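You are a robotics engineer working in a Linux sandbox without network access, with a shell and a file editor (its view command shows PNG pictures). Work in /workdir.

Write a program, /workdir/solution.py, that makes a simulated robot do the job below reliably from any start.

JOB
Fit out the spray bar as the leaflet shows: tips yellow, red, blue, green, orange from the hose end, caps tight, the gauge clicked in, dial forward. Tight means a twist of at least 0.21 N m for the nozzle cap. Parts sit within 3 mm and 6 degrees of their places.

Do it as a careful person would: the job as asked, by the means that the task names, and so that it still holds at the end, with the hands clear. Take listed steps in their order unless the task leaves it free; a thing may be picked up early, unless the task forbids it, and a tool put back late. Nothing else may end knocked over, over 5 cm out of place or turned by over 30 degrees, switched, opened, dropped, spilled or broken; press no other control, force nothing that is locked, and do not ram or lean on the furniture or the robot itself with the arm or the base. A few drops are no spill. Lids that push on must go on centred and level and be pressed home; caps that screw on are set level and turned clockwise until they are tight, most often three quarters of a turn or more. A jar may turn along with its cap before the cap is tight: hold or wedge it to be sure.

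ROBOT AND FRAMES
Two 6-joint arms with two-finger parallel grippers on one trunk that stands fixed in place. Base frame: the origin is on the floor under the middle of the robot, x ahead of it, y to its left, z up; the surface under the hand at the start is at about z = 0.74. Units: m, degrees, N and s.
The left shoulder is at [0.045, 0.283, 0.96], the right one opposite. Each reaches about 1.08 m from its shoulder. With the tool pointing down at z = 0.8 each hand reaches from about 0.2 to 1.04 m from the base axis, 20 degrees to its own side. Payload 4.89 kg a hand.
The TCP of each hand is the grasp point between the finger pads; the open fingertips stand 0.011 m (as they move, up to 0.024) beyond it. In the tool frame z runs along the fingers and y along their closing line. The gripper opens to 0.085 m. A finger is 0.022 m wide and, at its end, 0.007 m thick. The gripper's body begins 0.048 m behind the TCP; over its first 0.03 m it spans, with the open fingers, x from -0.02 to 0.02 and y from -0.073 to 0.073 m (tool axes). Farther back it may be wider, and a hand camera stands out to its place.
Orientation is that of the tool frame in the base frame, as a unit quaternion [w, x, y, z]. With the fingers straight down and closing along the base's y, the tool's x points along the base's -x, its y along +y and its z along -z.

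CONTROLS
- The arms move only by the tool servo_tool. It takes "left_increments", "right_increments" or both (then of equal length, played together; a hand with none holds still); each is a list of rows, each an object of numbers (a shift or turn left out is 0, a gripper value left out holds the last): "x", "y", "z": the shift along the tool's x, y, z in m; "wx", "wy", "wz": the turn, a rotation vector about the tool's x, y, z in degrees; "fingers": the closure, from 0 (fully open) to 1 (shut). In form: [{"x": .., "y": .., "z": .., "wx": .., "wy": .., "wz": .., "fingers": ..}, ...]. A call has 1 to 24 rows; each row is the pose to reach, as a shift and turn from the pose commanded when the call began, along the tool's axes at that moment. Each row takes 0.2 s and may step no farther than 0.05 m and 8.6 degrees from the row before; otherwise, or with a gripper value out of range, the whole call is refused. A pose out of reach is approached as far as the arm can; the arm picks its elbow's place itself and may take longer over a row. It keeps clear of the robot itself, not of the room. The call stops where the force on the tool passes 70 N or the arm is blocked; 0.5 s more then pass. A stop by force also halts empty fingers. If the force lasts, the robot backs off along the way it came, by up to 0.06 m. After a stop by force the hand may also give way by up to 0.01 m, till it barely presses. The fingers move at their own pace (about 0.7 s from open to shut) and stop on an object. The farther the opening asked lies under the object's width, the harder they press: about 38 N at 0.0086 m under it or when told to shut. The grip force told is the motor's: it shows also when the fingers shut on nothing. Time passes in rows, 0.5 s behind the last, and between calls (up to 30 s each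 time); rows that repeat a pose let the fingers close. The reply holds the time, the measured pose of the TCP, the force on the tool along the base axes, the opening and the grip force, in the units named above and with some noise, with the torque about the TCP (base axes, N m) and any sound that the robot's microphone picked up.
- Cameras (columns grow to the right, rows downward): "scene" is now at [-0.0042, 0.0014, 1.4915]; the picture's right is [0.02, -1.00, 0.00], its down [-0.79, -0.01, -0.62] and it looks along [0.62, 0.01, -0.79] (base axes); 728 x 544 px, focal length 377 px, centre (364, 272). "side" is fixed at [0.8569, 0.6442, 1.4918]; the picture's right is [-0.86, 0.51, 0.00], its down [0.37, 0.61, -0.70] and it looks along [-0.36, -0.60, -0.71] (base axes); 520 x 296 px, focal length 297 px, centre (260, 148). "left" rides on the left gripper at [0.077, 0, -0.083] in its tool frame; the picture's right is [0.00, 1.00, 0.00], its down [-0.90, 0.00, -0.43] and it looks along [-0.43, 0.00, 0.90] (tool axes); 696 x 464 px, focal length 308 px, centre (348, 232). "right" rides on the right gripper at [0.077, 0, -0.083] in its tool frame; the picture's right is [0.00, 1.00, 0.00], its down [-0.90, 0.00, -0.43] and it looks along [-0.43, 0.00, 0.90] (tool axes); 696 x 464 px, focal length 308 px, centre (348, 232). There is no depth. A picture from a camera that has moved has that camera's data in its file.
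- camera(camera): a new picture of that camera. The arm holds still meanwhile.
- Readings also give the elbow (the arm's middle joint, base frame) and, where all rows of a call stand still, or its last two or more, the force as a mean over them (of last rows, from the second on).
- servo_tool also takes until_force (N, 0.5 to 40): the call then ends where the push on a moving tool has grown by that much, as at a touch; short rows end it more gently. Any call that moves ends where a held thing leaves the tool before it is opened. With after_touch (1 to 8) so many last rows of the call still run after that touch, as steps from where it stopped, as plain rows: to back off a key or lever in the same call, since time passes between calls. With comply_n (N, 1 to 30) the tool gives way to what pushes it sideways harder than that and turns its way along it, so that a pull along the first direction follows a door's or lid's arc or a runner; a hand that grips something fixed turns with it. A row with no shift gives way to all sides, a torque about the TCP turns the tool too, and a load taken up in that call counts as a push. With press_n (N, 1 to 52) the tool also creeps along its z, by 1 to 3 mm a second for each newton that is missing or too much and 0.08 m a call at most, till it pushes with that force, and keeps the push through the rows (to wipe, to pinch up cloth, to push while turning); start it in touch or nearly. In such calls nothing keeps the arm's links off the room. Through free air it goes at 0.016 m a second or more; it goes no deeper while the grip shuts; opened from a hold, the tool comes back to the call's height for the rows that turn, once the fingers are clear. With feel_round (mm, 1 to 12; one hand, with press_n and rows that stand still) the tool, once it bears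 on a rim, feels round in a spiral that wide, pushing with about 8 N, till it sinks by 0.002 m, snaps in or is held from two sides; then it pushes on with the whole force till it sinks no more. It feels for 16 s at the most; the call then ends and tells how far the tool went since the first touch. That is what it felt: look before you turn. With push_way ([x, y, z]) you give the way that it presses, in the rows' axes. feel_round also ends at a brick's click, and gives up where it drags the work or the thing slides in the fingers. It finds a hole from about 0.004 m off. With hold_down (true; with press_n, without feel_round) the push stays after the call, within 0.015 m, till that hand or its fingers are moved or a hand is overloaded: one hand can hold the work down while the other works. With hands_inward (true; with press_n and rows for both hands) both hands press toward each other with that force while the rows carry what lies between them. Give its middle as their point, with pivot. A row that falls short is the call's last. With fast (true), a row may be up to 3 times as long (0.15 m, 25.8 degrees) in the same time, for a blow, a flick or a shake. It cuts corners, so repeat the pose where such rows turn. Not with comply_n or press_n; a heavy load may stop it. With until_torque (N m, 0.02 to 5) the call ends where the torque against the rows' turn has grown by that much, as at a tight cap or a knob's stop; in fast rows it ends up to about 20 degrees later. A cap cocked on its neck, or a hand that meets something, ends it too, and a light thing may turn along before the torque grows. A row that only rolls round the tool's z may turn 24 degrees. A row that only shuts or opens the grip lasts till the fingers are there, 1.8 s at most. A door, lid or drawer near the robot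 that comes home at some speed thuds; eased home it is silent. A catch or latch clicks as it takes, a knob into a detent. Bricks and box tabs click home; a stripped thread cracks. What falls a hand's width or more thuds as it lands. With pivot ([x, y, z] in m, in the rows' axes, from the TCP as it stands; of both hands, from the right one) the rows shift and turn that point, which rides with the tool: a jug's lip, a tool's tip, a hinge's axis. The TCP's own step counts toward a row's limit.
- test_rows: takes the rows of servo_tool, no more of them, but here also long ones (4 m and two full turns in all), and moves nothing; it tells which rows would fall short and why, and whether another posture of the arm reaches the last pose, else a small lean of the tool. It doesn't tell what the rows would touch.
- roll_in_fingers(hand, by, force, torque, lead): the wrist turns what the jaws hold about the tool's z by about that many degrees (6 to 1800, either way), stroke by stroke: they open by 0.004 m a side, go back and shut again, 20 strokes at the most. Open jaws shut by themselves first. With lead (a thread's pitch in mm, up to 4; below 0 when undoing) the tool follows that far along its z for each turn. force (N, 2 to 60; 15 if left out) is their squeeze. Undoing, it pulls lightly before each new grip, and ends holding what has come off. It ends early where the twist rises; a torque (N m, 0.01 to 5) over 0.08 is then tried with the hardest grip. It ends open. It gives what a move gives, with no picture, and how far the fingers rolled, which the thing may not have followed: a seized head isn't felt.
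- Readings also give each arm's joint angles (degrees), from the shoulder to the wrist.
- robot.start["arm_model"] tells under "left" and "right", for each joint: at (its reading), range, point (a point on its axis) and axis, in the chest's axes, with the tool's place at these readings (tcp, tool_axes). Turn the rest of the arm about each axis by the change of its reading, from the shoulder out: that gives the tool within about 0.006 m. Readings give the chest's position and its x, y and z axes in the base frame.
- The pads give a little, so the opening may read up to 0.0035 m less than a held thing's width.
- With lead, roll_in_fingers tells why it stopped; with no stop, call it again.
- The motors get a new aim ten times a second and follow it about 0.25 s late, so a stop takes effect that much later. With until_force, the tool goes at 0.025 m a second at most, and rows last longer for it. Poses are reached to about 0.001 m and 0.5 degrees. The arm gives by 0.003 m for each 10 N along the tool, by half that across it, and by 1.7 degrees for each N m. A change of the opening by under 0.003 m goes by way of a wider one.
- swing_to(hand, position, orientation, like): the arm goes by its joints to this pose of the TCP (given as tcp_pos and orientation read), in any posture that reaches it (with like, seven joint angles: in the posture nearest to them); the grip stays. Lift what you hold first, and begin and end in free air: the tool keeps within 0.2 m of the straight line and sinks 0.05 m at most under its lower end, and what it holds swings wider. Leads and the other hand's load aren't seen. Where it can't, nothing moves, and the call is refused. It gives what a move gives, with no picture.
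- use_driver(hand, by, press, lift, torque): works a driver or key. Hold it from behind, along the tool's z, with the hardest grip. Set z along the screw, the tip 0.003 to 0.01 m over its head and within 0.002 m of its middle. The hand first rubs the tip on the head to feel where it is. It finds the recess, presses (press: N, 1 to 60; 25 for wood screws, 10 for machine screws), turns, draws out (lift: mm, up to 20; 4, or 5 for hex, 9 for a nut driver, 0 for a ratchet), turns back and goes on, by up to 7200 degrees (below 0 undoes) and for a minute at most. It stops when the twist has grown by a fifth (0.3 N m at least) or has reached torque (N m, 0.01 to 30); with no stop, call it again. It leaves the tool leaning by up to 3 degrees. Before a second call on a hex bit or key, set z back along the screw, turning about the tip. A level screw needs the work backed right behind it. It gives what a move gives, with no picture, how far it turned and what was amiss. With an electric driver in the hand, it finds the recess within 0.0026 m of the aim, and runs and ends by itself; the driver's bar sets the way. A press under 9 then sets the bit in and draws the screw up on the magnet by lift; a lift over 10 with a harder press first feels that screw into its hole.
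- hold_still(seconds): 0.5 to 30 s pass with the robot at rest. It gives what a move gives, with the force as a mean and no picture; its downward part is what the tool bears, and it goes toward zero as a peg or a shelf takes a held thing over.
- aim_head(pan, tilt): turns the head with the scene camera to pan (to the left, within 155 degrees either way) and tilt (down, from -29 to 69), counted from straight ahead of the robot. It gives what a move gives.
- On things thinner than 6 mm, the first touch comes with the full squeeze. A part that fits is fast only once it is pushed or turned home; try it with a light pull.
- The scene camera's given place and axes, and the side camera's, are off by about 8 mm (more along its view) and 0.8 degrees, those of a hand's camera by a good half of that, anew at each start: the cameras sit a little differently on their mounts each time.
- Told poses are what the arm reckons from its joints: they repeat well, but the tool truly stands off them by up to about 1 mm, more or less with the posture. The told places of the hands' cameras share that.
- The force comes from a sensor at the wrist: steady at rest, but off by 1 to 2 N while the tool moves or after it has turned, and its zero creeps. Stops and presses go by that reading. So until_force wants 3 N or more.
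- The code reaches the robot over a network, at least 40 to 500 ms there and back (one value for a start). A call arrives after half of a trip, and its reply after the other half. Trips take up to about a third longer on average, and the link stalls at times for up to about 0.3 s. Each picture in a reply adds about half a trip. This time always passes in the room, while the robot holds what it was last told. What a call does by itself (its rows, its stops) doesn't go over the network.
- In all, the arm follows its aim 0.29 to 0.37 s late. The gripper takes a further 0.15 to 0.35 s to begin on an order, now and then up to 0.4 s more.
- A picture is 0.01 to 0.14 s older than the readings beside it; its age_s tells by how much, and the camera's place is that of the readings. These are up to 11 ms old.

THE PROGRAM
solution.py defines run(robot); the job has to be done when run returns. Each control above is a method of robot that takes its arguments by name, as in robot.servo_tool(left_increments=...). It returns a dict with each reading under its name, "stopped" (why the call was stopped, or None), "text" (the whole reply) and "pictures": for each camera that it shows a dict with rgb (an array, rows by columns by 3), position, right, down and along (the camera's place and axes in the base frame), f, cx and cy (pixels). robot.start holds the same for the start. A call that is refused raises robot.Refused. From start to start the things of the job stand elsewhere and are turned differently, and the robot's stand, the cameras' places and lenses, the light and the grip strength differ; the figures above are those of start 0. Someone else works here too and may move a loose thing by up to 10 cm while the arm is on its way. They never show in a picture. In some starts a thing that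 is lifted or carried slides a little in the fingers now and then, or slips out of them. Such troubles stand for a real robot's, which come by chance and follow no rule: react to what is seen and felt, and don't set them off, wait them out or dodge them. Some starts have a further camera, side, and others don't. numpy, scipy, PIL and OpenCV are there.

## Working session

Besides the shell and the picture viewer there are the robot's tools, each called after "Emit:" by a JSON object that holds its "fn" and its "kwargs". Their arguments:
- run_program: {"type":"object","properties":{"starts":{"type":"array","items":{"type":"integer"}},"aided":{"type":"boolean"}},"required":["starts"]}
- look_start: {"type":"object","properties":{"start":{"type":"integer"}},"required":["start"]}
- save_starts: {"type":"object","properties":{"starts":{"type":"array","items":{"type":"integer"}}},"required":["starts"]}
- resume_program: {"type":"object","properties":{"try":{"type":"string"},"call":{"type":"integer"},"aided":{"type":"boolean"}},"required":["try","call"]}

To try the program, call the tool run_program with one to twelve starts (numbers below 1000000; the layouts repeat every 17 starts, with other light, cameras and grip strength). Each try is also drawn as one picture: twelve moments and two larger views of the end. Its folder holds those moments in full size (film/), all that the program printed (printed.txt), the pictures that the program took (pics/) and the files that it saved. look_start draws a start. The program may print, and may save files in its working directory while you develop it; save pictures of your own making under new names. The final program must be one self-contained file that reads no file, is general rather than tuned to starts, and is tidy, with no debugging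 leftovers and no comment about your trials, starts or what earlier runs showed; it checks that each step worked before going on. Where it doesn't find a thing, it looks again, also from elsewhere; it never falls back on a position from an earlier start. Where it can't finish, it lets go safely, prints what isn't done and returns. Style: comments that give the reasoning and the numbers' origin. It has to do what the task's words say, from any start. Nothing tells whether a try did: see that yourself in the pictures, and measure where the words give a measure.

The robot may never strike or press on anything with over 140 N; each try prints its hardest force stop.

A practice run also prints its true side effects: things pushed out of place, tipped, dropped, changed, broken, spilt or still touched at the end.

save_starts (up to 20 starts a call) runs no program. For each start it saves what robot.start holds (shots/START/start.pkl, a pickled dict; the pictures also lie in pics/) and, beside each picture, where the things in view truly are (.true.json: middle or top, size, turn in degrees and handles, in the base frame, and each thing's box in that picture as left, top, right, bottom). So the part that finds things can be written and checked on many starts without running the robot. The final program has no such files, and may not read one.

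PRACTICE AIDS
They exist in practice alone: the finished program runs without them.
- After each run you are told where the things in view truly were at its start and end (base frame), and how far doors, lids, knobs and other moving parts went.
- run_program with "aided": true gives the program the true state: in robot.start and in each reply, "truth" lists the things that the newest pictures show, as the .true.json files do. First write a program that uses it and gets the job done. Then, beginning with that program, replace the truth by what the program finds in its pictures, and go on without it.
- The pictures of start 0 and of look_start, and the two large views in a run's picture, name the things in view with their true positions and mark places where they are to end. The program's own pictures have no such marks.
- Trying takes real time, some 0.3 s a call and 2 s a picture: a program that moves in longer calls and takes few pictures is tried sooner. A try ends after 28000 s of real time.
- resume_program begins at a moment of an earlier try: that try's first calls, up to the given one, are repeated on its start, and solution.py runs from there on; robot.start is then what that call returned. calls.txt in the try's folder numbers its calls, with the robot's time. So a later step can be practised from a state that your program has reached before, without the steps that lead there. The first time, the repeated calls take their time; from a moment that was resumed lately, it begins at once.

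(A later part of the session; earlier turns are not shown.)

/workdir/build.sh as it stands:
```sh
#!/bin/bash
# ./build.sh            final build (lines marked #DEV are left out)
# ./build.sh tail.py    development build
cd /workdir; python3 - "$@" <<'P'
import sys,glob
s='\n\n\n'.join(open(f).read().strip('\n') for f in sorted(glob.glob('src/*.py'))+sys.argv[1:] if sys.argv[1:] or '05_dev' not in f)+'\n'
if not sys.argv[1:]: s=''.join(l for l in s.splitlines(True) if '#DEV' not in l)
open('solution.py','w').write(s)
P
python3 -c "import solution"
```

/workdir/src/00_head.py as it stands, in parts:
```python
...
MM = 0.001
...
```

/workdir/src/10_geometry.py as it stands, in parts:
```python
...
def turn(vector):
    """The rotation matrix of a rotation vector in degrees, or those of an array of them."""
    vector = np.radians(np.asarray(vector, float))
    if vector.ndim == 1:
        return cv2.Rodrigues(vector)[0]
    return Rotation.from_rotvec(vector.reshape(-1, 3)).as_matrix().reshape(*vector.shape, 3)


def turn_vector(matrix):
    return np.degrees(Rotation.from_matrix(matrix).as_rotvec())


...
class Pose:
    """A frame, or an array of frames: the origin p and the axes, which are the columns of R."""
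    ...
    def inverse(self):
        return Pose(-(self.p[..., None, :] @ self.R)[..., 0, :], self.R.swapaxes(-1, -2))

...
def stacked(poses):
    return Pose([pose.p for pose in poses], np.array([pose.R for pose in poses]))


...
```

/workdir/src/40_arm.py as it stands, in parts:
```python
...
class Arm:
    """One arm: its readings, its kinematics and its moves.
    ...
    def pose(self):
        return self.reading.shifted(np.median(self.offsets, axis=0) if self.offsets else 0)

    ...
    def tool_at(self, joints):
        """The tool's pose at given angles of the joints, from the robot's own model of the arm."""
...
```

Emit:
{"fn": "run_program", "kwargs": {"starts": [5008,5009,5010,5011,5012]}}

```text
start 5008: the program ran to its end; ended at 1573 s after 702 calls; force stops 0; side effects: none; picture: runs/034_start5008/film.png
truly, at the start (base frame, m): nozzle strainer middle [0.605, -0.177, 0.754], turned -60.0 degrees; yellow nozzle tip middle [0.721, -0.136, 0.751], turned 134.0 degrees; nozzle strainer middle [0.764, -0.13, 0.754], turned -60.0 degrees; red nozzle tip middle [0.613, -0.329, 0.751], turned -111.0 degrees; nozzle strainer middle [0.477, -0.366, 0.754], turned 9.0 degrees; blue nozzle tip middle [0.498, -0.432, 0.751], turned -101.0 degrees; nozzle strainer middle [0.602, -0.087, 0.747], turned -31.0 degrees; green nozzle tip middle [0.475, -0.175, 0.751], turned -133.0 degrees; nozzle strainer middle [0.74, -0.061, 0.754], turned 140.0 degrees; orange nozzle tip middle [0.736, -0.477, 0.751], turned -50.0 degrees; nozzle cap middle [0.619, 0.088, 0.749], turned -107.0 degrees; nozzle cap middle [0.492, -0.152, 0.749], turned -23.0 degrees; nozzle cap middle [0.46, -0.049, 0.749], turned 101.0 degrees; nozzle cap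 middle [0.819, -0.615, 0.749], turned 22.0 degrees; nozzle cap middle [0.573, -0.601, 0.749], turned -126.0 degrees; pressure gauge middle [0.793, -0.397, 0.776], turned -26.0 degrees
truly, at the end (base frame, m): nozzle strainer middle [0.665, -0.31, 0.81], turned -77.0 degrees; yellow nozzle tip middle [0.664, -0.115, 0.831], turned 138.0 degrees; nozzle strainer middle [0.665, -0.244, 0.81], turned -76.0 degrees; red nozzle tip middle [0.665, -0.179, 0.831], turned -98.0 degrees; nozzle strainer middle [0.665, -0.375, 0.81], turned 7.0 degrees; blue nozzle tip middle [0.665, -0.245, 0.831], turned -84.0 degrees; nozzle strainer middle [0.665, -0.179, 0.81], turned 142.0 degrees; green nozzle tip middle [0.665, -0.31, 0.831], turned 155.0 degrees; nozzle strainer middle [0.665, -0.115, 0.81], turned 146.0 degrees; orange nozzle tip middle [0.665, -0.375, 0.831], turned -47.0 degrees; nozzle cap middle [0.665, -0.115, 0.822], turned -116.0 degrees; nozzle cap middle [0.665, -0.245, 0.822], turned -49.0 degrees; nozzle cap middle [0.665, -0.18, 0.822], turned 65.0 degrees; nozzle cap middle [0.665, -0.375, 0.822], turned 13.0 degrees; nozzle cap middle [0.665, -0.31, 0.822], turned -107.0 degrees; pressure gauge middle [0.665, -0.45, 0.828], turned -90.0 degrees
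The spray bar is fitted out.

start 5009: the program ran to its end; ended at 1593 s after 745 calls; force stops 0; side effects: none; picture: runs/034_start5009/film.png
truly, at the start (base frame, m): nozzle strainer middle [0.803, 0.176, 0.754], turned -116.0 degrees; yellow nozzle tip middle [0.599, 0.164, 0.751], turned -34.0 degrees; nozzle strainer middle [0.588, 0.504, 0.754], turned -176.0 degrees; red nozzle tip middle [0.467, -0.04, 0.751], turned 54.0 degrees; nozzle strainer middle [0.615, 0.304, 0.754], turned 92.0 degrees; blue nozzle tip middle [0.737, 0.243, 0.751], turned 48.0 degrees; nozzle strainer middle [0.747, 0.01, 0.754], turned 27.0 degrees; green nozzle tip middle [0.517, 0.318, 0.751], turned 133.0 degrees; nozzle strainer middle [0.685, 0.36, 0.754], turned -32.0 degrees; orange nozzle tip middle [0.588, -0.033, 0.763], turned 93.0 degrees; nozzle cap middle [0.695, 0.467, 0.749], turned -64.0 degrees; nozzle cap middle [0.816, 0.528, 0.749], turned -12.0 degrees; nozzle cap middle [0.793, 0.277, 0.749], turned 175.0 degrees; nozzle cap middle [0.638, -0.17, 0.749], turned 99.0 degrees; nozzle cap middle [0.542, -0.172, 0.749], turned -31.0 degrees; pressure gauge middle [0.547, -0.236, 0.776], turned 14.0 degrees
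truly, at the end (base frame, m): nozzle strainer middle [0.665, 0.09, 0.81], turned -126.0 degrees; yellow nozzle tip middle [0.665, 0.285, 0.831], turned -7.0 degrees; nozzle strainer middle [0.665, 0.285, 0.81], turned 164.0 degrees; red nozzle tip middle [0.664, 0.22, 0.831], turned 52.0 degrees; nozzle strainer middle [0.665, 0.155, 0.81], turned 76.0 degrees; blue nozzle tip middle [0.665, 0.155, 0.831], turned 45.0 degrees; nozzle strainer middle [0.665, 0.025, 0.81], turned 23.0 degrees; green nozzle tip middle [0.665, 0.09, 0.831], turned 115.0 degrees; orange nozzle tip middle [0.664, 0.025, 0.831], turned 103.0 degrees; nozzle cap middle [0.665, 0.22, 0.822], turned -106.0 degrees; nozzle cap middle [0.665, 0.285, 0.822], turned -43.0 degrees; nozzle cap middle [0.665, 0.155, 0.822], turned 151.0 degrees; nozzle cap middle [0.665, 0.09, 0.822], turned 135.0 degrees; nozzle cap middle [0.665, 0.025, 0.822], turned -99.0 degrees; pressure gauge middle [0.665, -0.05, 0.828], turned -90.0 degrees
Setback with the gauge in the coupler: the gauge is no longer where it was seen
The spray bar is fitted out.

start 5010: the program ran to its end; ended at 1587 s after 720 calls; force stops 0; side effects: none; picture: runs/034_start5010/film.png
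truly, at the start (base frame, m): nozzle strainer middle [0.712, 0.204, 0.754], turned -61.0 degrees; yellow nozzle tip middle [0.734, -0.185, 0.751], turned -107.0 degrees; nozzle strainer middle [0.68, 0.272, 0.754], turned 176.0 degrees; red nozzle tip middle [0.718, 0.003, 0.751], turned -49.0 degrees; nozzle strainer middle [0.626, -0.201, 0.754], turned -112.0 degrees; blue nozzle tip middle [0.723, -0.288, 0.751], turned 75.0 degrees; nozzle strainer middle [0.562, 0.045, 0.754], turned -79.0 degrees; green nozzle tip middle [0.776, -0.132, 0.751], turned 152.0 degrees; nozzle strainer middle [0.7, 0.163, 0.754], turned -94.0 degrees; orange nozzle tip middle [0.539, -0.326, 0.751], turned -40.0 degrees; nozzle cap middle [0.785, 0.231, 0.749], turned 133.0 degrees; nozzle cap middle [0.796, 0.029, 0.749], turned -169.0 degrees; nozzle cap middle [0.756, -0.087, 0.749], turned 9.0 degrees; nozzle cap middle [0.755, -0.216, 0.749], turned -53.0 degrees; nozzle cap middle [0.417, -0.157, 0.749], turned 81.0 degrees; pressure gauge middle [0.555, -0.407, 0.776], turned 57.0 degrees
truly, at the end (base frame, m): nozzle strainer middle [0.665, 0.021, 0.81], turned -126.0 degrees; yellow nozzle tip middle [0.665, 0.085, 0.831], turned -25.0 degrees; nozzle strainer middle [0.665, 0.085, 0.81], turned 157.0 degrees; red nozzle tip middle [0.665, 0.021, 0.831], turned -57.0 degrees; nozzle strainer middle [0.665, -0.176, 0.81], turned -107.0 degrees; blue nozzle tip middle [0.665, -0.045, 0.831], turned 99.0 degrees; nozzle strainer middle [0.665, -0.11, 0.81], turned -84.0 degrees; green nozzle tip middle [0.665, -0.11, 0.831], turned -166.0 degrees; nozzle strainer middle [0.665, -0.046, 0.81], turned -119.0 degrees; orange nozzle tip middle [0.664, -0.175, 0.831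], turned -93.0 degrees; nozzle cap middle [0.665, 0.085, 0.822], turned 98.0 degrees; nozzle cap middle [0.665, 0.02, 0.822], turned 175.0 degrees; nozzle cap middle [0.665, -0.045, 0.822], turned -23.0 degrees; nozzle cap middle [0.665, -0.175, 0.822], turned -67.0 degrees; nozzle cap middle [0.665, -0.11, 0.822], turned 63.0 degrees; pressure gauge middle [0.665, -0.25, 0.828], turned -90.0 degrees
Setback with the gauge in the coupler: the gauge has slid in the fingers
The spray bar is fitted out.

start 5011: the program ran to its end; ended at 1472 s after 717 calls; force stops 0; side effects: none; picture: runs/034_start5011/film.png
truly, at the start (base frame, m): nozzle strainer middle [0.422, 0.283, 0.754], turned -175.0 degrees; yellow nozzle tip middle [0.437, -0.069, 0.751], turned -177.0 degrees; nozzle strainer middle [0.479, 0.404, 0.754], turned -90.0 degrees; red nozzle tip middle [0.573, 0.12, 0.751], turned -72.0 degrees; nozzle strainer middle [0.581, 0.529, 0.754], turned 98.0 degrees; blue nozzle tip middle [0.681, 0.047, 0.748], turned 103.0 degrees; nozzle strainer middle [0.462, 0.106, 0.754], turned 36.0 degrees; green nozzle tip middle [0.426, 0.318, 0.751], turned 10.0 degrees; nozzle strainer middle [0.753, 0.04, 0.754], turned -54.0 degrees; orange nozzle tip middle [0.511, -0.24, 0.751], turned -164.0 degrees; nozzle cap middle [0.545, 0.399, 0.749], turned 152.0 degrees; nozzle cap middle [0.715, 0.145, 0.749], turned -135.0 degrees; nozzle cap middle [0.656, 0.366, 0.749], turned 40.0 degrees; nozzle cap middle [0.619, -0.129, 0.749], turned -129.0 degrees; nozzle cap middle [0.453, -0.197, 0.749], turned -17.0 degrees; pressure gauge middle [0.744, -0.055, 0.776], turned -93.0 degrees
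truly, at the end (base frame, m): nozzle strainer middle [0.615, 0.155, 0.81], turned 126.0 degrees; yellow nozzle tip middle [0.616, 0.285, 0.831], turned -141.0 degrees; nozzle strainer middle [0.615, 0.22, 0.81], turned -118.0 degrees; red nozzle tip middle [0.614, 0.22, 0.831], turned -76.0 degrees; nozzle strainer middle [0.616, 0.285, 0.81], turned 75.0 degrees; blue nozzle tip middle [0.615, 0.155, 0.831], turned 22.0 degrees; nozzle strainer middle [0.616, 0.09, 0.81], turned 32.0 degrees; green nozzle tip middle [0.615, 0.09, 0.831], turned -17.0 degrees; nozzle strainer middle [0.614, 0.025, 0.81], turned -66.0 degrees; orange nozzle tip middle [0.614, 0.025, 0.831], turned -141.0 degrees; nozzle cap middle [0.615, 0.285, 0.822], turned 105.0 degrees; nozzle cap middle [0.615, 0.155, 0.822], turned -121.0 degrees; nozzle cap middle [0.615, 0.22, 0.822], turned 11.0 degrees; nozzle cap middle [0.615, 0.09, 0.822], turned 176.0 degrees; nozzle cap middle [0.615, 0.025, 0.822], turned -3.0 degrees; pressure gauge middle [0.615, -0.05, 0.828], turned -90.0 degrees
Setback with the gauge in the coupler: the gauge is no longer where it was seen
The spray bar is fitted out.

start 5012: the program ran to its end; ended at 1416 s after 683 calls; force stops 0; side effects: none; picture: runs/034_start5012/film.png
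truly, at the start (base frame, m): nozzle strainer middle [0.521, 0.233, 0.754], turned 0.0 degrees; yellow nozzle tip middle [0.502, 0.024, 0.751], turned 88.0 degrees; nozzle strainer middle [0.706, -0.157, 0.754], turned 40.0 degrees; red nozzle tip middle [0.516, -0.187, 0.751], turned -115.0 degrees; nozzle strainer middle [0.709, 0.218, 0.754], turned -116.0 degrees; blue nozzle tip middle [0.559, -0.331, 0.751], turned 110.0 degrees; nozzle strainer middle [0.679, 0.32, 0.754], turned 32.0 degrees; green nozzle tip middle [0.557, -0.294, 0.751], turned -114.0 degrees; nozzle strainer middle [0.798, 0.259, 0.754], turned 41.0 degrees; orange nozzle tip middle [0.741, -0.058, 0.751], turned -44.0 degrees; nozzle cap middle [0.753, 0.084, 0.749], turned 0.0 degrees; nozzle cap middle [0.801, 0.14, 0.749], turned -161.0 degrees; nozzle cap middle [0.57, 0.348, 0.749], turned -58.0 degrees; nozzle cap middle [0.486, -0.333, 0.749], turned 76.0 degrees; nozzle cap middle [0.8, -0.023, 0.749], turned 29.0 degrees; pressure gauge middle [0.655, -0.45, 0.776], turned 90.0 degrees
truly, at the end (base frame, m): nozzle strainer middle [0.665, 0.005, 0.81], turned -7.0 degrees; nozzle strainer middle [0.665, -0.125, 0.81], turned 83.0 degrees; red nozzle tip middle [0.665, 0.069, 0.831], turned -88.0 degrees; nozzle strainer middle [0.666, -0.06, 0.81], turned -134.0 degrees; blue nozzle tip middle [0.665, 0.004, 0.831], turned -167.0 degrees; nozzle strainer middle [0.665, 0.135, 0.81], turned 21.0 degrees; green nozzle tip middle [0.665, -0.06, 0.831], turned -66.0 degrees; nozzle strainer middle [0.665, 0.07, 0.81], turned 25.0 degrees; orange nozzle tip middle [0.665, -0.125, 0.831], turned -40.0 degrees; nozzle cap middle [0.665, 0.005, 0.822], turned -90.0 degrees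; nozzle cap middle [0.665, 0.07, 0.822], turned 176.0 degrees; nozzle cap middle [0.665, 0.135, 0.822], turned -82.0 degrees; nozzle cap middle [0.665, -0.125, 0.822], turned 88.0 degrees; nozzle cap middle [0.665, -0.06, 0.822], turned 18.0 degrees; pressure gauge middle [0.665, -0.2, 0.828], turned -90.0 degrees
The spray bar is fitted out.
```

Emit:
{"fn": "run_program", "kwargs": {"starts": [5013,5014,5015,5016]}}

```text
start 5013: the program ran to its end; ended at 1483 s after 710 calls; force stops 0; side effects: none; picture: runs/035_start5013/film.png
truly, at the start (base frame, m): nozzle strainer middle [0.751, -0.011, 0.754], turned -142.0 degrees; yellow nozzle tip middle [0.578, -0.263, 0.751], turned 165.0 degrees; nozzle strainer middle [0.79, -0.009, 0.754], turned -100.0 degrees; red nozzle tip middle [0.805, -0.243, 0.751], turned 70.0 degrees; nozzle strainer middle [0.475, 0.121, 0.754], turned -111.0 degrees; blue nozzle tip middle [0.719, -0.055, 0.751], turned -86.0 degrees; nozzle strainer middle [0.532, 0.313, 0.754], turned -29.0 degrees; green nozzle tip middle [0.435, -0.061, 0.751], turned 60.0 degrees; nozzle strainer middle [0.506, -0.094, 0.754], turned 24.0 degrees; orange nozzle tip middle [0.466, 0.052, 0.751], turned -85.0 degrees; nozzle cap middle [0.607, 0.295, 0.749], turned 177.0 degrees; nozzle cap middle [0.583, 0.393, 0.749], turned -157.0 degrees; nozzle cap middle [0.776, 0.209, 0.749], turned -2.0 degrees; nozzle cap middle [0.402, -0.098, 0.749], turned -42.0 degrees; nozzle cap middle [0.678, -0.272, 0.749], turned -172.0 degrees; pressure gauge middle [0.682, -0.395, 0.776], turned 48.0 degrees
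truly, at the end (base frame, m): nozzle strainer middle [0.665, -0.01, 0.81], turned -150.0 degrees; yellow nozzle tip middle [0.665, 0.184, 0.831], turned -163.0 degrees; nozzle strainer middle [0.665, 0.055, 0.81], turned -92.0 degrees; red nozzle tip middle [0.666, 0.12, 0.831], turned 91.0 degrees; nozzle strainer middle [0.665, 0.12, 0.81], turned -108.0 degrees; blue nozzle tip middle [0.665, 0.055, 0.831], turned -69.0 degrees; nozzle strainer middle [0.665, 0.185, 0.81], turned -45.0 degrees; green nozzle tip middle [0.665, -0.01, 0.831], turned 49.0 degrees; nozzle strainer middle [0.665, -0.075, 0.81], turned 42.0 degrees; orange nozzle tip middle [0.664, -0.075, 0.831], turned -104.0 degrees; nozzle cap middle [0.665, 0.12, 0.822], turned 147.0 degrees; nozzle cap middle [0.665, 0.185, 0.822], turned 165.0 degrees; nozzle cap middle [0.665, 0.055, 0.822], turned -24.0 degrees; nozzle cap middle [0.665, -0.01, 0.822], turned -113.0 degrees; nozzle cap middle [0.665, -0.075, 0.822], turned 170.0 degrees; pressure gauge middle [0.665, -0.15, 0.828], turned -90.0 degrees
Setback with the strainer in neck 1: the strainer is no longer where it was seen
Setback with the strainer in neck 1: the strainer is no longer where it was seen
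The spray bar is fitted out.

start 5014: the program ran to its end; ended at 1582 s after 681 calls; force stops 0; side effects: none; picture: runs/035_start5014/film.png
truly, at the start (base frame, m): nozzle strainer middle [0.77, 0.035, 0.754], turned -169.0 degrees; yellow nozzle tip middle [0.583, -0.255, 0.751], turned 10.0 degrees; nozzle strainer middle [0.686, 0.035, 0.759], turned -155.0 degrees; red nozzle tip middle [0.672, 0.295, 0.751], turned -82.0 degrees; nozzle strainer middle [0.846, 0.324, 0.754], turned -156.0 degrees; blue nozzle tip middle [0.726, -0.423, 0.751], turned 49.0 degrees; nozzle strainer middle [0.68, 0.378, 0.754], turned 24.0 degrees; green nozzle tip middle [0.637, -0.343, 0.751], turned 179.0 degrees; nozzle strainer middle [0.631, 0.024, 0.754], turned 165.0 degrees; orange nozzle tip middle [0.82, -0.074, 0.751], turned 40.0 degrees; nozzle cap middle [0.526, 0.105, 0.749], turned -151.0 degrees; nozzle cap middle [0.518, 0.198, 0.749], turned 127.0 degrees; nozzle cap middle [0.779, 0.275, 0.749], turned 47.0 degrees; nozzle cap middle [0.811, -0.181, 0.749], turned 129.0 degrees; nozzle cap middle [0.807, -0.415, 0.749], turned -73.0 degrees; pressure gauge middle [0.764, -0.265, 0.776], turned 17.0 degrees
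truly, at the end (base frame, m): nozzle strainer middle [0.715, 0.055, 0.81], turned -179.0 degrees; yellow nozzle tip middle [0.715, 0.185, 0.831], turned 48.0 degrees; nozzle strainer middle [0.715, -0.01, 0.81], turned -144.0 degrees; red nozzle tip middle [0.714, 0.12, 0.831], turned -90.0 degrees; blue nozzle tip middle [0.715, 0.055, 0.831], turned 90.0 degrees; green nozzle tip middle [0.715, -0.01, 0.831], turned -161.0 degrees; nozzle strainer middle [0.715, -0.075, 0.81], turned 154.0 degrees; orange nozzle tip middle [0.715, -0.075, 0.831], turned 45.0 degrees; nozzle cap middle [0.715, 0.055, 0.822], turned -156.0 degrees; nozzle cap middle [0.715, 0.12, 0.822], turned 112.0 degrees; nozzle cap middle [0.715, 0.185, 0.822], turned 20.0 degrees; nozzle cap middle [0.715, -0.01, 0.822], turned 124.0 degrees; nozzle cap middle [0.715, -0.075, 0.822], turned -55.0 degrees; pressure gauge middle [0.715, -0.15, 0.828], turned -90.0 degrees
The spray bar is fitted out.

start 5015: the program ran to its end; ended at 672 s after 384 calls; force stops 0; side effects: spray tip is still touched; picture: runs/035_start5015/film.png
truly, at the start (base frame, m): nozzle strainer middle [0.583, 0.309, 0.754], turned 94.0 degrees; yellow nozzle tip middle [0.573, -0.071, 0.748], turned -87.0 degrees; nozzle strainer middle [0.569, 0.246, 0.754], turned 96.0 degrees; red nozzle tip middle [0.443, -0.077, 0.751], turned -127.0 degrees; nozzle strainer middle [0.512, 0.391, 0.754], turned 52.0 degrees; blue nozzle tip middle [0.781, -0.034, 0.748], turned 124.0 degrees; nozzle strainer middle [0.423, 0.08, 0.754], turned -33.0 degrees; green nozzle tip middle [0.547, -0.317, 0.751], turned -73.0 degrees; nozzle strainer middle [0.724, -0.206, 0.754], turned 116.0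 degrees; orange nozzle tip middle [0.676, -0.416, 0.751], turned 54.0 degrees; nozzle cap middle [0.506, 0.006, 0.749], turned -78.0 degrees; nozzle cap middle [0.712, 0.369, 0.749], turned 126.0 degrees; nozzle cap middle [0.747, 0.063, 0.749], turned 129.0 degrees; nozzle cap middle [0.457, -0.28, 0.749], turned 80.0 degrees; nozzle cap middle [0.744, -0.055, 0.749], turned -165.0 degrees; pressure gauge middle [0.615, -0.303, 0.776], turned 101.0 degrees
truly, at the end (base frame, m): nozzle strainer middle [0.615, 0.12, 0.81], turned 69.0 degrees; yellow nozzle tip middle [0.616, 0.185, 0.831], turned 135.0 degrees; nozzle strainer middle [0.615, 0.056, 0.81], turned 88.0 degrees; red nozzle tip middle [0.615, 0.12, 0.831], turned -106.0 degrees; nozzle strainer middle [0.615, 0.185, 0.81], turned 34.0 degrees; blue nozzle tip middle [0.42, -0.023, 1.135], turned 168.0 degrees; nozzle strainer middle [0.616, -0.01, 0.81], turned -37.0 degrees; green nozzle tip middle [0.547, -0.317, 0.751], turned -73.0 degrees; nozzle strainer middle [0.615, -0.074, 0.81], turned 119.0 degrees; orange nozzle tip middle [0.676, -0.416, 0.751], turned 54.0 degrees; nozzle cap middle [0.506, 0.006, 0.749], turned -78.0 degrees; nozzle cap middle [0.712, 0.369, 0.749], turned 126.0 degrees; nozzle cap middle [0.747, 0.063, 0.749], turned 129.0 degrees; nozzle cap middle [0.457, -0.28, 0.749], turned 80.0 degrees; nozzle cap middle [0.744, -0.055, 0.749], turned -165.0 degrees; pressure gauge middle [0.615, -0.303, 0.776], turned 101.0 degrees
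 dead point
While getting clear: the right wrist would pass its dead point
While getting clear: the right wrist would pass its dead point
While getting clear: the right wrist would pass its dead point
While getting clear: the right wrist would pass its dead point
Setback with the gauge in the coupler: the right wrist would pass its dead point
While getting clear: the right wrist would pass its dead point
While getting clear: the right wrist would pass its dead point
While getting clear: the right wrist would pass its dead point
While getting clear: the right wrist would pass its dead point
While getting clear: the right wrist would pass its dead point
Setback with the gauge in the coupler: the right wrist would pass its dead point
While getting clear: the right wrist would pass its dead point
While getting clear: the right wrist would pass its dead point
While getting clear: the right wrist would pass its dead point
While getting clear: the right wrist would pass its dead point
While getting clear: the right wrist would pass its dead point
Setback with the gauge in the coupler: the right wrist would pass its dead point
While getting clear: the right wrist would pass its dead point
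While getting clear: the right wrist would pass its dead point
While getting clear: the right wrist would pass its dead point
While getting clear: the right wrist would pass its dead point
While getting clear: the right wrist would pass its dead point
Setback with the gauge in the coupler: the right wrist would pass its dead point
While getting clear: the right wrist would pass its dead point
While getting clear: the right wrist would pass its dead point
While getting clear: the right wrist would pass its dead point
While getting clear: the right wrist would pass its dead point
While getting clear: the right wrist would pass its dead point
Setback with the gauge in the coupler: the right wrist would pass its dead point
While getting clear: the right wrist would pass its dead point
While getting clear: the right wrist would pass its dead point
While getting clear: the right wrist would pass its dead point
While getting clear: the right wrist would pass its dead point
While getting clear: the right wrist would pass its dead point
Stopped: the right wrist would pass its dead point
Not done: the blue tip on neck 3, the green tip on neck 4, the orange tip on neck 5, the cap on neck 1, the cap on neck 2, the cap on neck 3, the cap on neck 4, the cap on neck 5, the gauge in the coupler

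start 5016: the program ran to its end; ended at 1634 s after 677 calls; force stops 0; side effects: none; picture: runs/035_start5016/film.png
truly, at the start (base frame, m): nozzle strainer middle [0.425, -0.071, 0.754], turned 100.0 degrees; yellow nozzle tip middle [0.669, -0.12, 0.751], turned -18.0 degrees; nozzle strainer middle [0.638, 0.249, 0.754], turned -171.0 degrees; red nozzle tip middle [0.54, -0.259, 0.751], turned -131.0 degrees; nozzle strainer middle [0.533, 0.389, 0.754], turned 68.0 degrees; blue nozzle tip middle [0.733, -0.33, 0.751], turned -131.0 degrees; nozzle strainer middle [0.72, 0.312, 0.754], turned 84.0 degrees; green nozzle tip middle [0.477, -0.202, 0.751], turned -109.0 degrees; nozzle strainer middle [0.484, 0.342, 0.754], turned 151.0 degrees; orange nozzle tip middle [0.572, 0.108, 0.751], turned 10.0 degrees; nozzle cap middle [0.625, 0.356, 0.749], turned 3.0 degrees; nozzle cap middle [0.699, 0.194, 0.749], turned 123.0 degrees; nozzle cap middle [0.408, 0.2, 0.749], turned 72.0 degrees; nozzle cap middle [0.686, 0.013, 0.749], turned -115.0 degrees; nozzle cap middle [0.687, -0.245, 0.749], turned 139.0 degrees; pressure gauge middle [0.615, -0.354, 0.776], turned 113.0 degrees
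truly, at the end (base frame, m): nozzle strainer middle [0.615, -0.075, 0.81], turned 97.0 degrees; yellow nozzle tip middle [0.615, 0.185, 0.831], turned -15.0 degrees; red nozzle tip middle [0.615, 0.12, 0.831], turned -110.0 degrees; nozzle strainer middle [0.615, 0.185, 0.81], turned 28.0 degrees; blue nozzle tip middle [0.615, 0.054, 0.831], turned -98.0 degrees; nozzle strainer middle [0.615, 0.055, 0.81], turned 55.0 degrees; green nozzle tip middle [0.615, -0.01, 0.831], turned -90.0 degrees; nozzle strainer middle [0.615, 0.12, 0.81], turned 108.0 degrees; orange nozzle tip middle [0.615, -0.075, 0.831], turned -16.0 degrees; nozzle cap middle [0.615, 0.185, 0.822], turned -24.0 degrees; nozzle cap middle [0.615, 0.055, 0.822], turned 117.0 degrees; nozzle cap middle [0.615, 0.12, 0.822], turned 49.0 degrees; nozzle cap middle [0.615, -0.01, 0.822], turned -9.0 degrees; nozzle cap middle [0.615, -0.075, 0.822], turned 133.0 degrees; pressure gauge middle [0.615, -0.15, 0.828], turned -90.0 degrees; gauge holder middle [0.562, -0.361, 0.754], turned -115.0 degrees
The spray bar is fitted out.
```

View /workdir/runs/035_start5015/film.png

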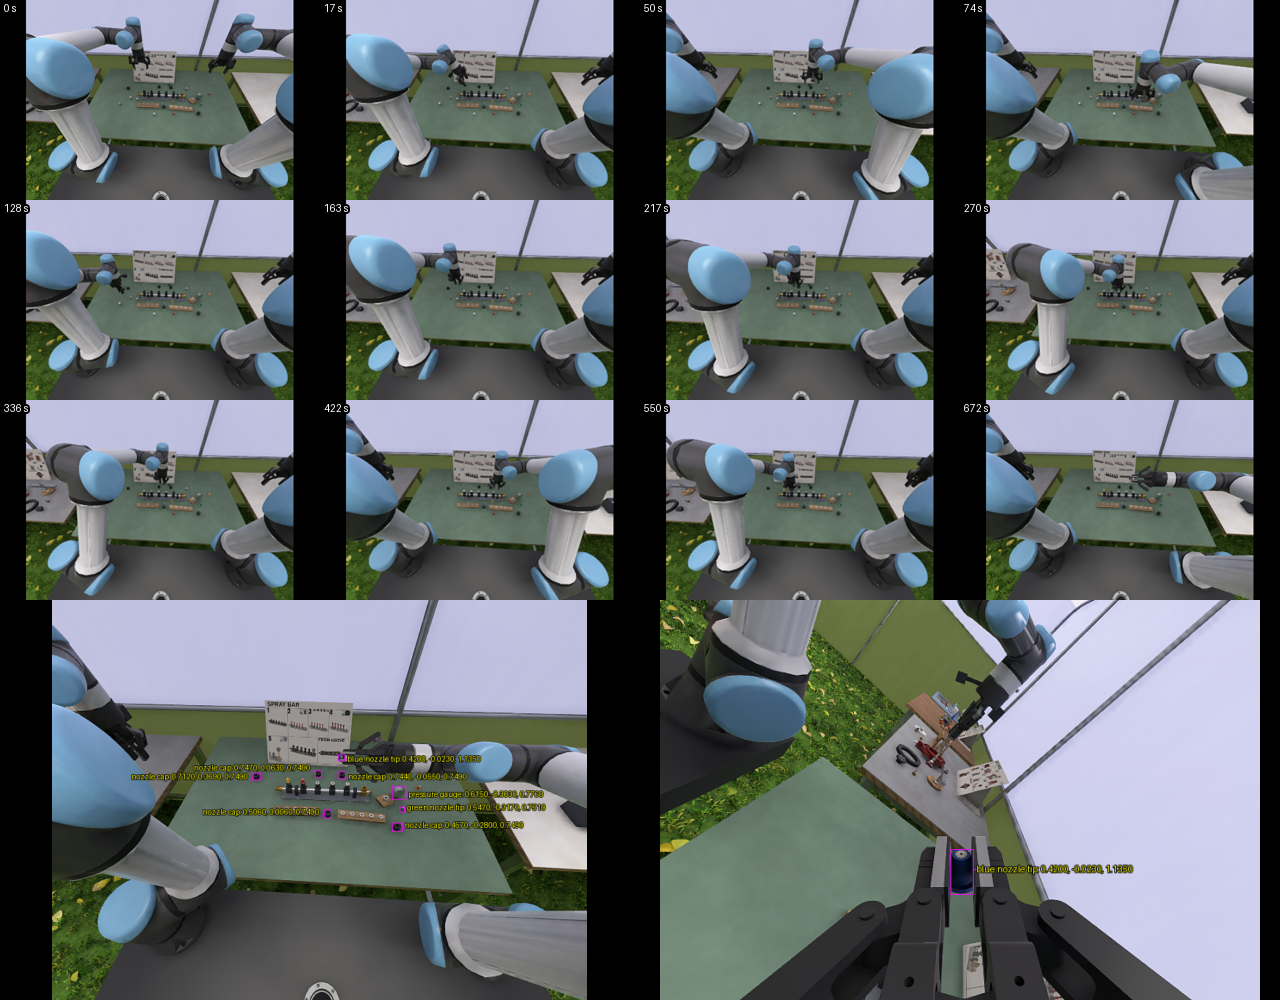

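```bash
cd /workdir && head -14 runs/035_start5015/printed.txt; tail -45 runs/035_start5015/calls.txt | tr '\n' ';'; echo; ls runs/035_start5015/pics | tail -6; ls runs/034_start5012/pics | tail -12; ls runs/034_start5012/film; cat dev/none.py; cat src/05_dev.py; ls dev
```

```text
Setback with the blue tip on neck 3: row 1 steps farther than a row can; nothing moved
While getting clear: the right wrist would pass its dead point
While getting clear: the right wrist would pass its dead point
While getting clear: the right wrist would pass its dead point
While getting clear: the right wrist would pass its dead point
While getting clear: the right wrist would pass its dead point
Setback with the blue tip on neck 3: the right wrist would pass its dead point
While getting clear: the right wrist would pass its dead point
While getting clear: the right wrist would pass its dead point
While getting clear: the right wrist would pass its dead point
While getting clear: the right wrist would pass its dead point
While getting clear: the right wrist would pass its dead point
Setback with the blue tip on neck 3: the right wrist would pass its dead point
While getting clear: the right wrist would pass its dead point
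339 580.5 s camera;340 588.5 s servo_tool;341 591.5 s servo_tool;342 592.6 s servo_tool;343 592.9 s camera;344 594.1 s servo_tool;345 597.3 s servo_tool;346 600.2 s servo_tool;347 601.9 s servo_tool;348 604.2 s servo_tool;349 605.6 s servo_tool;350 608.3 s servo_tool;351 609.6 s servo_tool;352 612.3 s servo_tool;353 613.5 s servo_tool;354 616.7 s servo_tool;355 618.2 s servo_tool;356 619.3 s servo_tool;357 621.2 s servo_tool;358 623.5 s servo_tool;359 625.4 s servo_tool;360 625.6 s camera;361 627.9 s servo_tool;362 628.1 s camera;363 630.4 s servo_tool;364 630.7 s camera;365 633.0 s servo_tool;366 633.2 s camera;367 640.2 s servo_tool;368 641.6 s servo_tool;369 642.9 s servo_tool;370 643.1 s camera;371 644.4 s servo_tool;372 645.5 s servo_tool;373 646.6 s servo_tool;374 649.7 s servo_tool;375 652.6 s servo_tool;376 654.0 s servo_tool;377 655.5 s servo_tool;378 657.8 s servo_tool;379 659.2 s servo_tool;380 664.5 s servo_tool;381 666.0 s servo_tool;382 669.1 s servo_tool;383 671.4 s servo_tool;
408_right.json
408_right.png
410_right.json
410_right.png
414_right.json
414_right.png
713_right.json
713_right.png
722_right.json
722_right.png
725_right.json
725_right.png
727_right.json
727_right.png
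736_right.json
736_right.png
738_right.json
738_right.png
00_0s.png
01_38s.png
02_91s.png
03_133s.png
04_185s.png
05_257s.png
06_400s.png
07_550s.png
08_762s.png
09_1022s.png
10_1240s.png
11_1416s.png
import pickle, time  #DEV
np.set_printoptions(suppress=True, linewidth=200, precision=4)  #DEV
LIMIT = 3200; COUNT = [0]; LOG = {"views": {}, "t": 0}  #DEV
def log(*a): print(f"{LOG['t']:.0f}s v{COUNT[0]}", *a, file=open("log.txt", "a")); pickle.dump(LOG, open("log.pkl", "wb"))  #DEV
def mm(v): return np.round(np.asarray(v) * 1000, 1)  #DEV
ba.py
barf.py
base.py
cal0.pkl
captest.py
chain.py
circ.py
cock.py
det.py
droptest.py
ed.py
fitview.py
fliptest.py
held.py
homes.py
lay.py
lg.sh
none.py
o1.txt
o2.txt
off.py
plan.py
relv.py
replay.py
sb.sh
sheet.png
sheet.py
stat.py
stuck.py
t.py
t1.py
t2.py
t3.py
t_cap.py
t_flip.py
t_phys.py
t_survey.py
t_tol.py
vs.py
```

```bash
cd /workdir && cp solution.py dev/final_v1.txt && cat > dev/t_j.py <<'E'
def run(robot):
    s = robot.start
    print(sorted(s.keys()))
    print(s["text"][:1500])
    print(s["right_joint angles"], s["stopped"])
    pickle.dump({k: v for k, v in s.items() if k != "pictures"}, open("s.pkl", "wb"))
E
./build.sh dev/t_j.py; cat dev/fliptest.py; cat dev/t_flip.py | head -40; grep -n "def flip" -B12 -A22 src/40_arm.py; grep -n "DEV" src/40_arm.py
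```

```text
def run(robot):
    job = Job(robot)
    for arm in job.arms: job.park(arm)
    def swing(arm, joints):
        tool = arm.tool_at(joints)
        x, y, z, w = Rotation.from_matrix(tool.R).as_quat().tolist()
        try:
            r = arm.read(robot.swing_to(hand=arm.side, position=tool.p.tolist(), orientation=[w, x, y, z], like=list(map(float, joints))))
            log(arm.side, joints, mm(tool.p), r[arm.side + "_joint angles"], r["stopped"], r["text"][:150].replace("\n", " "))
            return True
        except robot.Refused as e:
            log(arm.side, joints, mm(tool.p), "REFUSED", e)
    for arm in job.arms:
        for a, b in (([0,0,0,110,110,90,0],[0,0,0,110,20,-90,0]), ([0,0,0,127,127,90,0],[0,0,0,127,37,-90,0]), ([0,-10,0,125,115,90,0],[0,-10,0,125,25,-90,0]),
                     ([0,0,0,110,110,90,0],[0,0,0,127,37,-90,0]), ([0,0,0,110,110,90,120],[0,0,0,110,20,-90,120]), ([0,0,0,110,110,90,-120],[0,0,0,110,20,-90,-120])):
            if swing(arm, a) and swing(arm, b): swing(arm, a)
        job.park(arm)
np.set_printoptions(suppress=True,linewidth=200,precision=4)
def run(robot):
    arms = [Arm(robot, "left"), Arm(robot, "right")]
    def park(a): a.go(Pose([0.45, 0.58 * a.sign, 1.1], TOOL_DOWN))
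    for a in arms: park(a)
    def swing(a, g, like):
        x,y,z,w = Rotation.from_matrix(g.R).as_quat()
        try:
            r = a.read(robot.swing_to(hand=a.side, position=[float(v) for v in g.p], orientation=[float(v) for v in (w,x,y,z)], like=like))
            print('swing', r['time'], r['stopped'], a.pose.p-g.p, r[a.side+'_joint angles'], r[a.side+'_elbow']); return True
        except robot.Refused as e: print('refused', e)
    for a in arms:
        r=a.go(Pose([0.55, 0.3*a.sign, 1.05], tool_axes(60))); print(r['time'],r[a.side+'_joint angles'])
        R = tool_axes(180, [0,-90,0])
        if swing(a, Pose([0.68, 0.3*a.sign, 1.08], R), [0,0,0,110,30,-90,0]):
            for p,yaw in (((0.615,0.05,0.95),0),((0.615,0.05,0.87),0),((0.615,0.18,0.86),20),((0.615,-0.07,0.86),-20)):
                g=Pose(p,turn([0,0,yaw])@R); s=a.pose; n=10
                rv=turn_vector(s.R.T@g.R)
                r=a.servo(a.rows([Pose(s.p+(g.p-s.p)*k/n, s.R@turn(rv*k/n)) for k in range(1,n+1)]))
                print(p,yaw,r['stopped'],a.pose.p-g.p,r[a.side+'_joint angles'],a.force); a.look()
            robot.camera(camera='side')
            a.servo(a.rows([a.pose.shifted([0,0,0.04*k]) for k in range(1,6)]))
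            swing(a, Pose([0.55, 0.1*a.sign, 1.05], tool_axes(0)), [0,0,0,110,110,90,0])
        park(a)
160-                break
161-        self.travel(goal, relief)
162-
163-    def tool_at(self, joints):
164-        """The tool's pose at given angles of the joints, from the robot's own model of the arm."""
165-        start = self.robot.start
166-        model = start["arm_model"][self.side]
167-        pose = Pose(start["chest position"], np.transpose(start["chest axes"]))
168-        for point, axis, at, angle in zip(model["point"], model["axis"], model["at"], joints):
169-            pose = pose @ Pose(point, turn(np.multiply(axis, angle - at))) @ Pose(point).inverse()
170-        return pose @ Pose(model["tcp"], np.transpose(model["tool_axes"]))
171-
172:    def flip(self, flipped, relief):
173-        """Bring the wrist into one of its two postures, by turning two of its joints evenly before the shoulder."""
174-        if flipped == self.flipped:
175-            return
176-        joints = np.linspace(POINTING_DOWN, POINTING_LEVEL, 34)[::1 if flipped else -1]
177-        path = stacked([self.tool_at(angles) for angles in joints])
178-        self.travel(path[0], relief)
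179-        load, self.load = self.load, None  # a part that slips out is missed only when the wrist is over
180-        for _ in range(6):
181-            done = np.abs(joints[:, 5] - self.joints[5]).argmin() + 1
182-            if done < len(joints):
183-                self.follow(path[done:done + 11])
184-        self.load = load
185-        log("   flip", self.joints)  #DEV
186-        if flipped != self.flipped:
187-            raise Setback(f"the {self.side} wrist did not swing over")
188-
189-    def grip(self, width):
190-        return self.servo([{"fingers": float(np.clip(1 - width / FULL_OPENING, 0, 1))}])
191-
192-    def look(self):
193-        reply = self.robot.camera(camera=self.side)
194-        view = View(reply["pictures"][self.side], self.mount, self.width)
34:        self.force = np.array(reply[self.side + "_contact_force"])  #DEV
37:        LOG["t"] = reply["time"]  #DEV
38:        if reply["stopped"] or reply.get("heard"): log("     .", (reply["stopped"] or "")[:60], reply.get("heard"), self.pose.p, self.force, self.width)  #DEV
185:        log("   flip", self.joints)  #DEV
195:        view.truth = reply.get("truth"); COUNT[0] += 1; view.n = COUNT[0]; LOG["views"][view.n] = (self.side, self.width, self.mount)  #DEV
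```

Emit:
{"fn": "resume_program", "kwargs": {"try": "035_start5015", "call": 383}}

```text
start 5015: the program ran to its end; ended at 672 s after 0 calls; force stops 0; side effects: spray tip is still touched; picture: runs/036_start5015/film.png
truly, at the start (base frame, m): nozzle strainer middle [0.583, 0.309, 0.754], turned 94.0 degrees; yellow nozzle tip middle [0.573, -0.071, 0.748], turned -87.0 degrees; nozzle strainer middle [0.569, 0.246, 0.754], turned 96.0 degrees; red nozzle tip middle [0.443, -0.077, 0.751], turned -127.0 degrees; nozzle strainer middle [0.512, 0.391, 0.754], turned 52.0 degrees; blue nozzle tip middle [0.781, -0.034, 0.748], turned 124.0 degrees; nozzle strainer middle [0.423, 0.08, 0.754], turned -33.0 degrees; green nozzle tip middle [0.547, -0.317, 0.751], turned -73.0 degrees; nozzle strainer middle [0.724, -0.206, 0.754], turned 116.0 degrees; orange nozzle tip middle [0.676, -0.416, 0.751], turned 54.0 degrees; nozzle cap middle [0.506, 0.006, 0.749], turned -78.0 degrees; nozzle cap middle [0.712, 0.369, 0.749], turned 126.0 degrees; nozzle cap middle [0.747, 0.063, 0.749], turned 129.0 degrees; nozzle cap middle [0.457, -0.28, 0.749], turned 80.0 degrees; nozzle cap middle [0.744, -0.055, 0.749], turned -165.0 degrees; pressure gauge middle [0.615, -0.303, 0.776], turned 101.0 degrees
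truly, at the end (base frame, m): nozzle strainer middle [0.615, 0.12, 0.81], turned 69.0 degrees; yellow nozzle tip middle [0.616, 0.185, 0.831], turned 135.0 degrees; nozzle strainer middle [0.615, 0.056, 0.81], turned 88.0 degrees; nozzle strainer middle [0.615, 0.185, 0.81], turned 34.0 degrees; blue nozzle tip middle [0.42, -0.024, 1.136], turned 168.0 degrees; green nozzle tip middle [0.547, -0.317, 0.751], turned -73.0 degrees; nozzle strainer middle [0.615, -0.074, 0.81], turned 119.0 degrees; orange nozzle tip middle [0.676, -0.416, 0.751], turned 54.0 degrees; nozzle cap middle [0.506, 0.006, 0.749], turned -78.0 degrees; nozzle cap middle [0.712, 0.369, 0.749], turned 126.0 degrees; nozzle cap middle [0.747, 0.063, 0.749], turned 129.0 degrees; nozzle cap middle [0.457, -0.28, 0.749], turned 80.0 degrees; nozzle cap middle [0.744, -0.055, 0.749], turned -165.0 degrees; pressure gauge middle [0.615, -0.303, 0.776], turned 101.0 degrees; tip holder middle [0.501, -0.138, 0.75], turned -94.0 degrees
['arm_model', 'chest axes', 'chest position', 'head pan, tilt', 'left_contact_force', 'left_elbow', 'left_grip_force', 'left_joint angles', 'left_moment', 'left_orientation', 'left_tcp_pos', 'left_width', 'pictures', 'right hand out of reach, approached as far as the arm can', "right joints allow a turn about the tool's z of", 'right_contact_force', 'right_elbow', 'right_grip_force', 'right_joint angles', 'right_moment', 'right_orientation', 'right_tcp_pos', 'right_width', 'stopped', 'text', 'time']
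time: 671.4
left_tcp_pos: [0.449, 0.5787, 1.1]
left_orientation: [0.0, 0.0, 1.0, 0.0]
left_contact_force: [-0.2, -0.2, -0.3]
left_moment: [0.01, -0.01, -0.02]
left_width: 0.0284
left_grip_force: 0.0
left_joint angles: [-40.7, -12.6, 0.0, 107.4, 94.8, 90.0, -40.8]
left_elbow: [-0.0049, 0.3539, 1.3751]
right_tcp_pos: [0.412, -0.0446, 1.1428]
right_orientation: [-0.272, 0.274, 0.652, 0.653]
right_contact_force: [-1.1, 1.1, -1.8]
right_moment: [0.37, -0.18, -0.21]
right_width: 0.0115
right_grip_force: 40.6
right_joint angles: [-0.1, -10.6, 0.0, 126.6, 76.5, -0.1, 6.0]
right_elbow: [-0.0182, -0.4131, 1.3781]
right hand out of reach, approached as far as the arm can: row 6 (row 6: the arm can't take that pose from this posture; short by 0.008 m and 3.0 degrees)
right joints allow a turn about the tool's z of: [320.0, -350.0]
chest position: [0.0, 0.0001, 0.96]
chest axes: [[1.0, 0.0, 0.0], [0.0, 1.0, 0.0], [0.0, 0.0, 1.0]]
head pan, tilt: [3.9, 51.2]
[-0.1, -10.6, 0.0, 126.6, 76.5, -0.1, 6.0] None
```

```bash
cd /workdir; grep -l REFUSED runs/*/log.txt runs/*/printed.txt 2>/dev/null | head; for f in $(grep -l REFUSED runs/*/log.txt | head -1); do cut -c1-260 $f | head -40; done; echo; grep -h " flip " runs/*/log.txt | awk '{$1="";$2="";print}' | sort | uniq -c | sort -rn | head -12; grep -h " flip " runs/*/log.txt | wc -l
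```

```text
runs/023_start0/log.txt
5s v0 [[-170.0, 170.0], [-95.0, 112.0], [0.0, 0.0], [2.0, 164.0], [-66.0, 273.0], [-170.0, 170.0], [-175.0, 175.0]]
21s v6 calibrated left [-0.7644  4.4229 -4.1545  0.2236 -0.2317 -0.3031] [0.6149 0.055  0.7399] 0.13787886186033854
55s v20 calibrated right [-2.6875  1.5722 -3.1733  0.4911 -0.1509  0.2726] [0.6156 0.0552 0.7405] 0.08597461383936889
73s v28 survey [('gau', 0.76), ('yel', 0.83), ('red', 0.87), ('blu', 0.79), ('gre', 0.82), ('ora', 0.82), ('cap', 0.85), ('cap', 0.8), ('cap', 0.87), ('cap', 0.81), ('cap', 0.88), ('str', 0.9), ('str', 0.92), ('str', 0.89), ('str', 0.9), ('str', 0.88)]
93s v28 X shut, empty
95s v28 X [0, -10, 0, 125, 115, 90, 0] [  0. -10.   0. 125. 115.  90.   0.] None
100s v28 X [0, -10, 0, 125, 25, -90, 0] [  0. -10.   0. 125.  25. -90.   0.] None
104s v28 X [0, -10, 0, 125, 115, 90, 0] [ -0. -10.   0. 125. 115.  90.  -0.] None
120s v32    inspect 0.08 [-0.1  0.3  0. ] at [442.7 -76.8 750.8] tilt 0 0.88
136s v33    pregrasp [ 0.   0.1 -0. ] 0.83
142s v33    gripped 12.0 [0.  0.1 0.1] [0.5 0.7 0.2]
148s v33 X holding
148s v33 X [0, -10, 0, 125, 25, -90, 0] REFUSED it found no way there; nothing moved
148s v33 X [0, -10, 0, 125, 115, -20, 0] REFUSED it found no way there; nothing moved
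151s v33 X [0, -10, 0, 125, 115, 5, 0] [ -0. -10.   0. 124. 112.   5.  -2.] None
154s v33 X [0, -10, 0, 125, 115, 90, 0] [ -0. -10.   0. 125. 115.  90.  -0.] None
156s v33 X [0, -10, 0, 125, 205, 90, 0] [ -0. -10.   0. 125. 205.  90.   0.] None
159s v33 X [0, -10, 0, 125, 115, 90, 0] [ -0. -10.   0. 125. 115.  90.  -0.] None
161s v33 X [0, -10, 0, 125, -50, -90, 180] [ -0. -43.   0. 149. 122.  90.  -0.] None
162s v33 X [0, -10, 0, 125, 115, 90, 0] [ -0. -10.   0. 125. 115.  90.  -0.] None
162s v33 X [0, -10, 0, 125, 25, -90, 170] REFUSED it found no way there; nothing moved
166s v33 X rows [  0. -10.   0. 125.  85.  30.   0.] None [0.3 0.3 0.5]
168s v33 X rows [ -0. -10.   0. 125.  56. -30.   0.] None [-0.1  0.4 -0.7]
172s v33 X rows [  0. -10.   0. 125.  25. -90.  -0.] None [-1.6 -0.1  0.7]
174s v33 X rows [  0. -10.   0. 125.  55. -30.   0.] None [0.2 0.4 0.1]
178s v33 X rows [  0. -10.   0. 125.  85.  30.  -0.] None [ 0.7 -0.3 -0.6]
180s v33 X rows [  0. -10.   0. 125. 115.  90.   0.] None [ 0.3 -0.1  0.2]
182s v33 X [0, -10, 0, 125, 115, 90, 0] [  0. -10.   0. 125. 115.  90.   0.] None
184s v33 X [0, -10, 0, 125, 70, 30, 0] [ -0. -10.   0. 125.  70.  30.  -0.] None
186s v33 X rows [ -0. -10.   0. 125.  70. -30.  -0.] None [ 0.6  1.1 -0. ]
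189s v33 X [0, -10, 0, 125, 25, -90, 0] [ -0. -10.   0. 125.  25. -90.   0.] None
191s v33 X [0, -10, 0, 125, 70, -30, 0] [  0. -10.   0. 125.  70. -30.   0.] None
194s v33 X rows [ -0. -10.   0. 125.  70.  30.  -0.] None [-0.8 -0.   0.7]
196s v33 X [0, -10, 0, 125, 115, 90, 0] [ -0. -10.   0. 125. 115.  90.  -0.] None
206s v33      . stopped in row 11 (left hand): the force on the tool changed None [ 0.3903 -0.0694  0.775 ] [0.  0.1 0.9] 0.012

      2   flip [0.1, -9.9, 0.0, 124.9, 24.9, -90.1, 0.2]
      1   flip [0.4, -10.1, 0.0, 125.0, 24.9, -90.7, -0.1]
      1   flip [0.4, -10.0, 0.0, 125.0, 25.2, -90.6, -0.1]
      1   flip [0.3, -9.9, 0.0, 124.9, 24.9, -90.3, 0.3]
      1   flip [0.3, -9.9, 0.0, 124.7, 114.8, 90.3, 0.1]
      1   flip [0.3, -10.2, 0.0, 125.0, 24.9, -90.5, -0.1]
      1   flip [0.3, -10.1, 0.0, 124.9, 24.9, -90.5, 0.0]
      1   flip [0.3, -10.0, 0.0, 124.9, 25.0, -90.4, -0.4]
      1   flip [0.3, -10.0, 0.0, 124.9, 24.9, -90.6, 0.0]
      1   flip [0.2, -9.8, 0.0, 124.7, 114.9, 90.2, 0.1]
      1   flip [0.2, -10.1, 0.0, 125.0, 24.7, -90.5, -0.1]
      1   flip [0.2, -10.1, 0.0, 125.0, 115.0, 90.0, 0.2]
164
```

```bash
cd /workdir && cat > dev/t_j.py <<'E'
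def run(robot):
    arm = Arm(robot, "right")
    print(arm.joints, mm(arm.tool_at(arm.joints).p - arm.pose.p), turn_vector(arm.tool_at(arm.joints).R.T @ arm.pose.R))
    rng = np.random.default_rng(0)
    def at(q5, slope=0.5): return [0, -10, 0, 125, 70 + slope * q5 if slope == 0.5 else 85 + slope * (q5 - 30), q5, 0]
    layouts = {"now": [at(q) for q in np.linspace(30, -30, 12)[1:]],
               "quarter": [at(q) for q in np.linspace(30, -30, 12)[1:] + 1.36],
               "on": [at(q) for q in np.linspace(30, -30, 12)[1:] + 2.727],
               "pure": [at(q, 0) for q in np.linspace(30, -30, 12)[1:]],
               "pure8": [at(q, 0) for q in np.arange(28, -30, -8)],
               "pure8q": [at(q, 0) for q in np.arange(26, -31, -8)]}
    first = True
    for size in (0.3, 1.0):
        errs = [Pose(rng.normal(size=3) * size * MM, turn(rng.normal(size=3) * size)) for _ in range(25)]
        for name, js in layouts.items():
            path, bad = stacked([arm.tool_at(a) for a in js]), []
            for e in errs:
                steps = (arm.pose @ e).inverse() @ path
                rows = [dict(zip(("x", "y", "z", "wx", "wy", "wz"), row)) for row in np.c_[steps.p, turn_vector(steps.R)].tolist()]
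                r = robot.test_rows(right_increments=rows)
                if first: print(r["text"][:500]); first = False
                if "short by" in r["text"]: bad.append(r["text"][:200].replace("\n", " "))
            print(size, name, len(bad), bad[:1])
E
./build.sh dev/t_j.py
```

```text
(no output)
```

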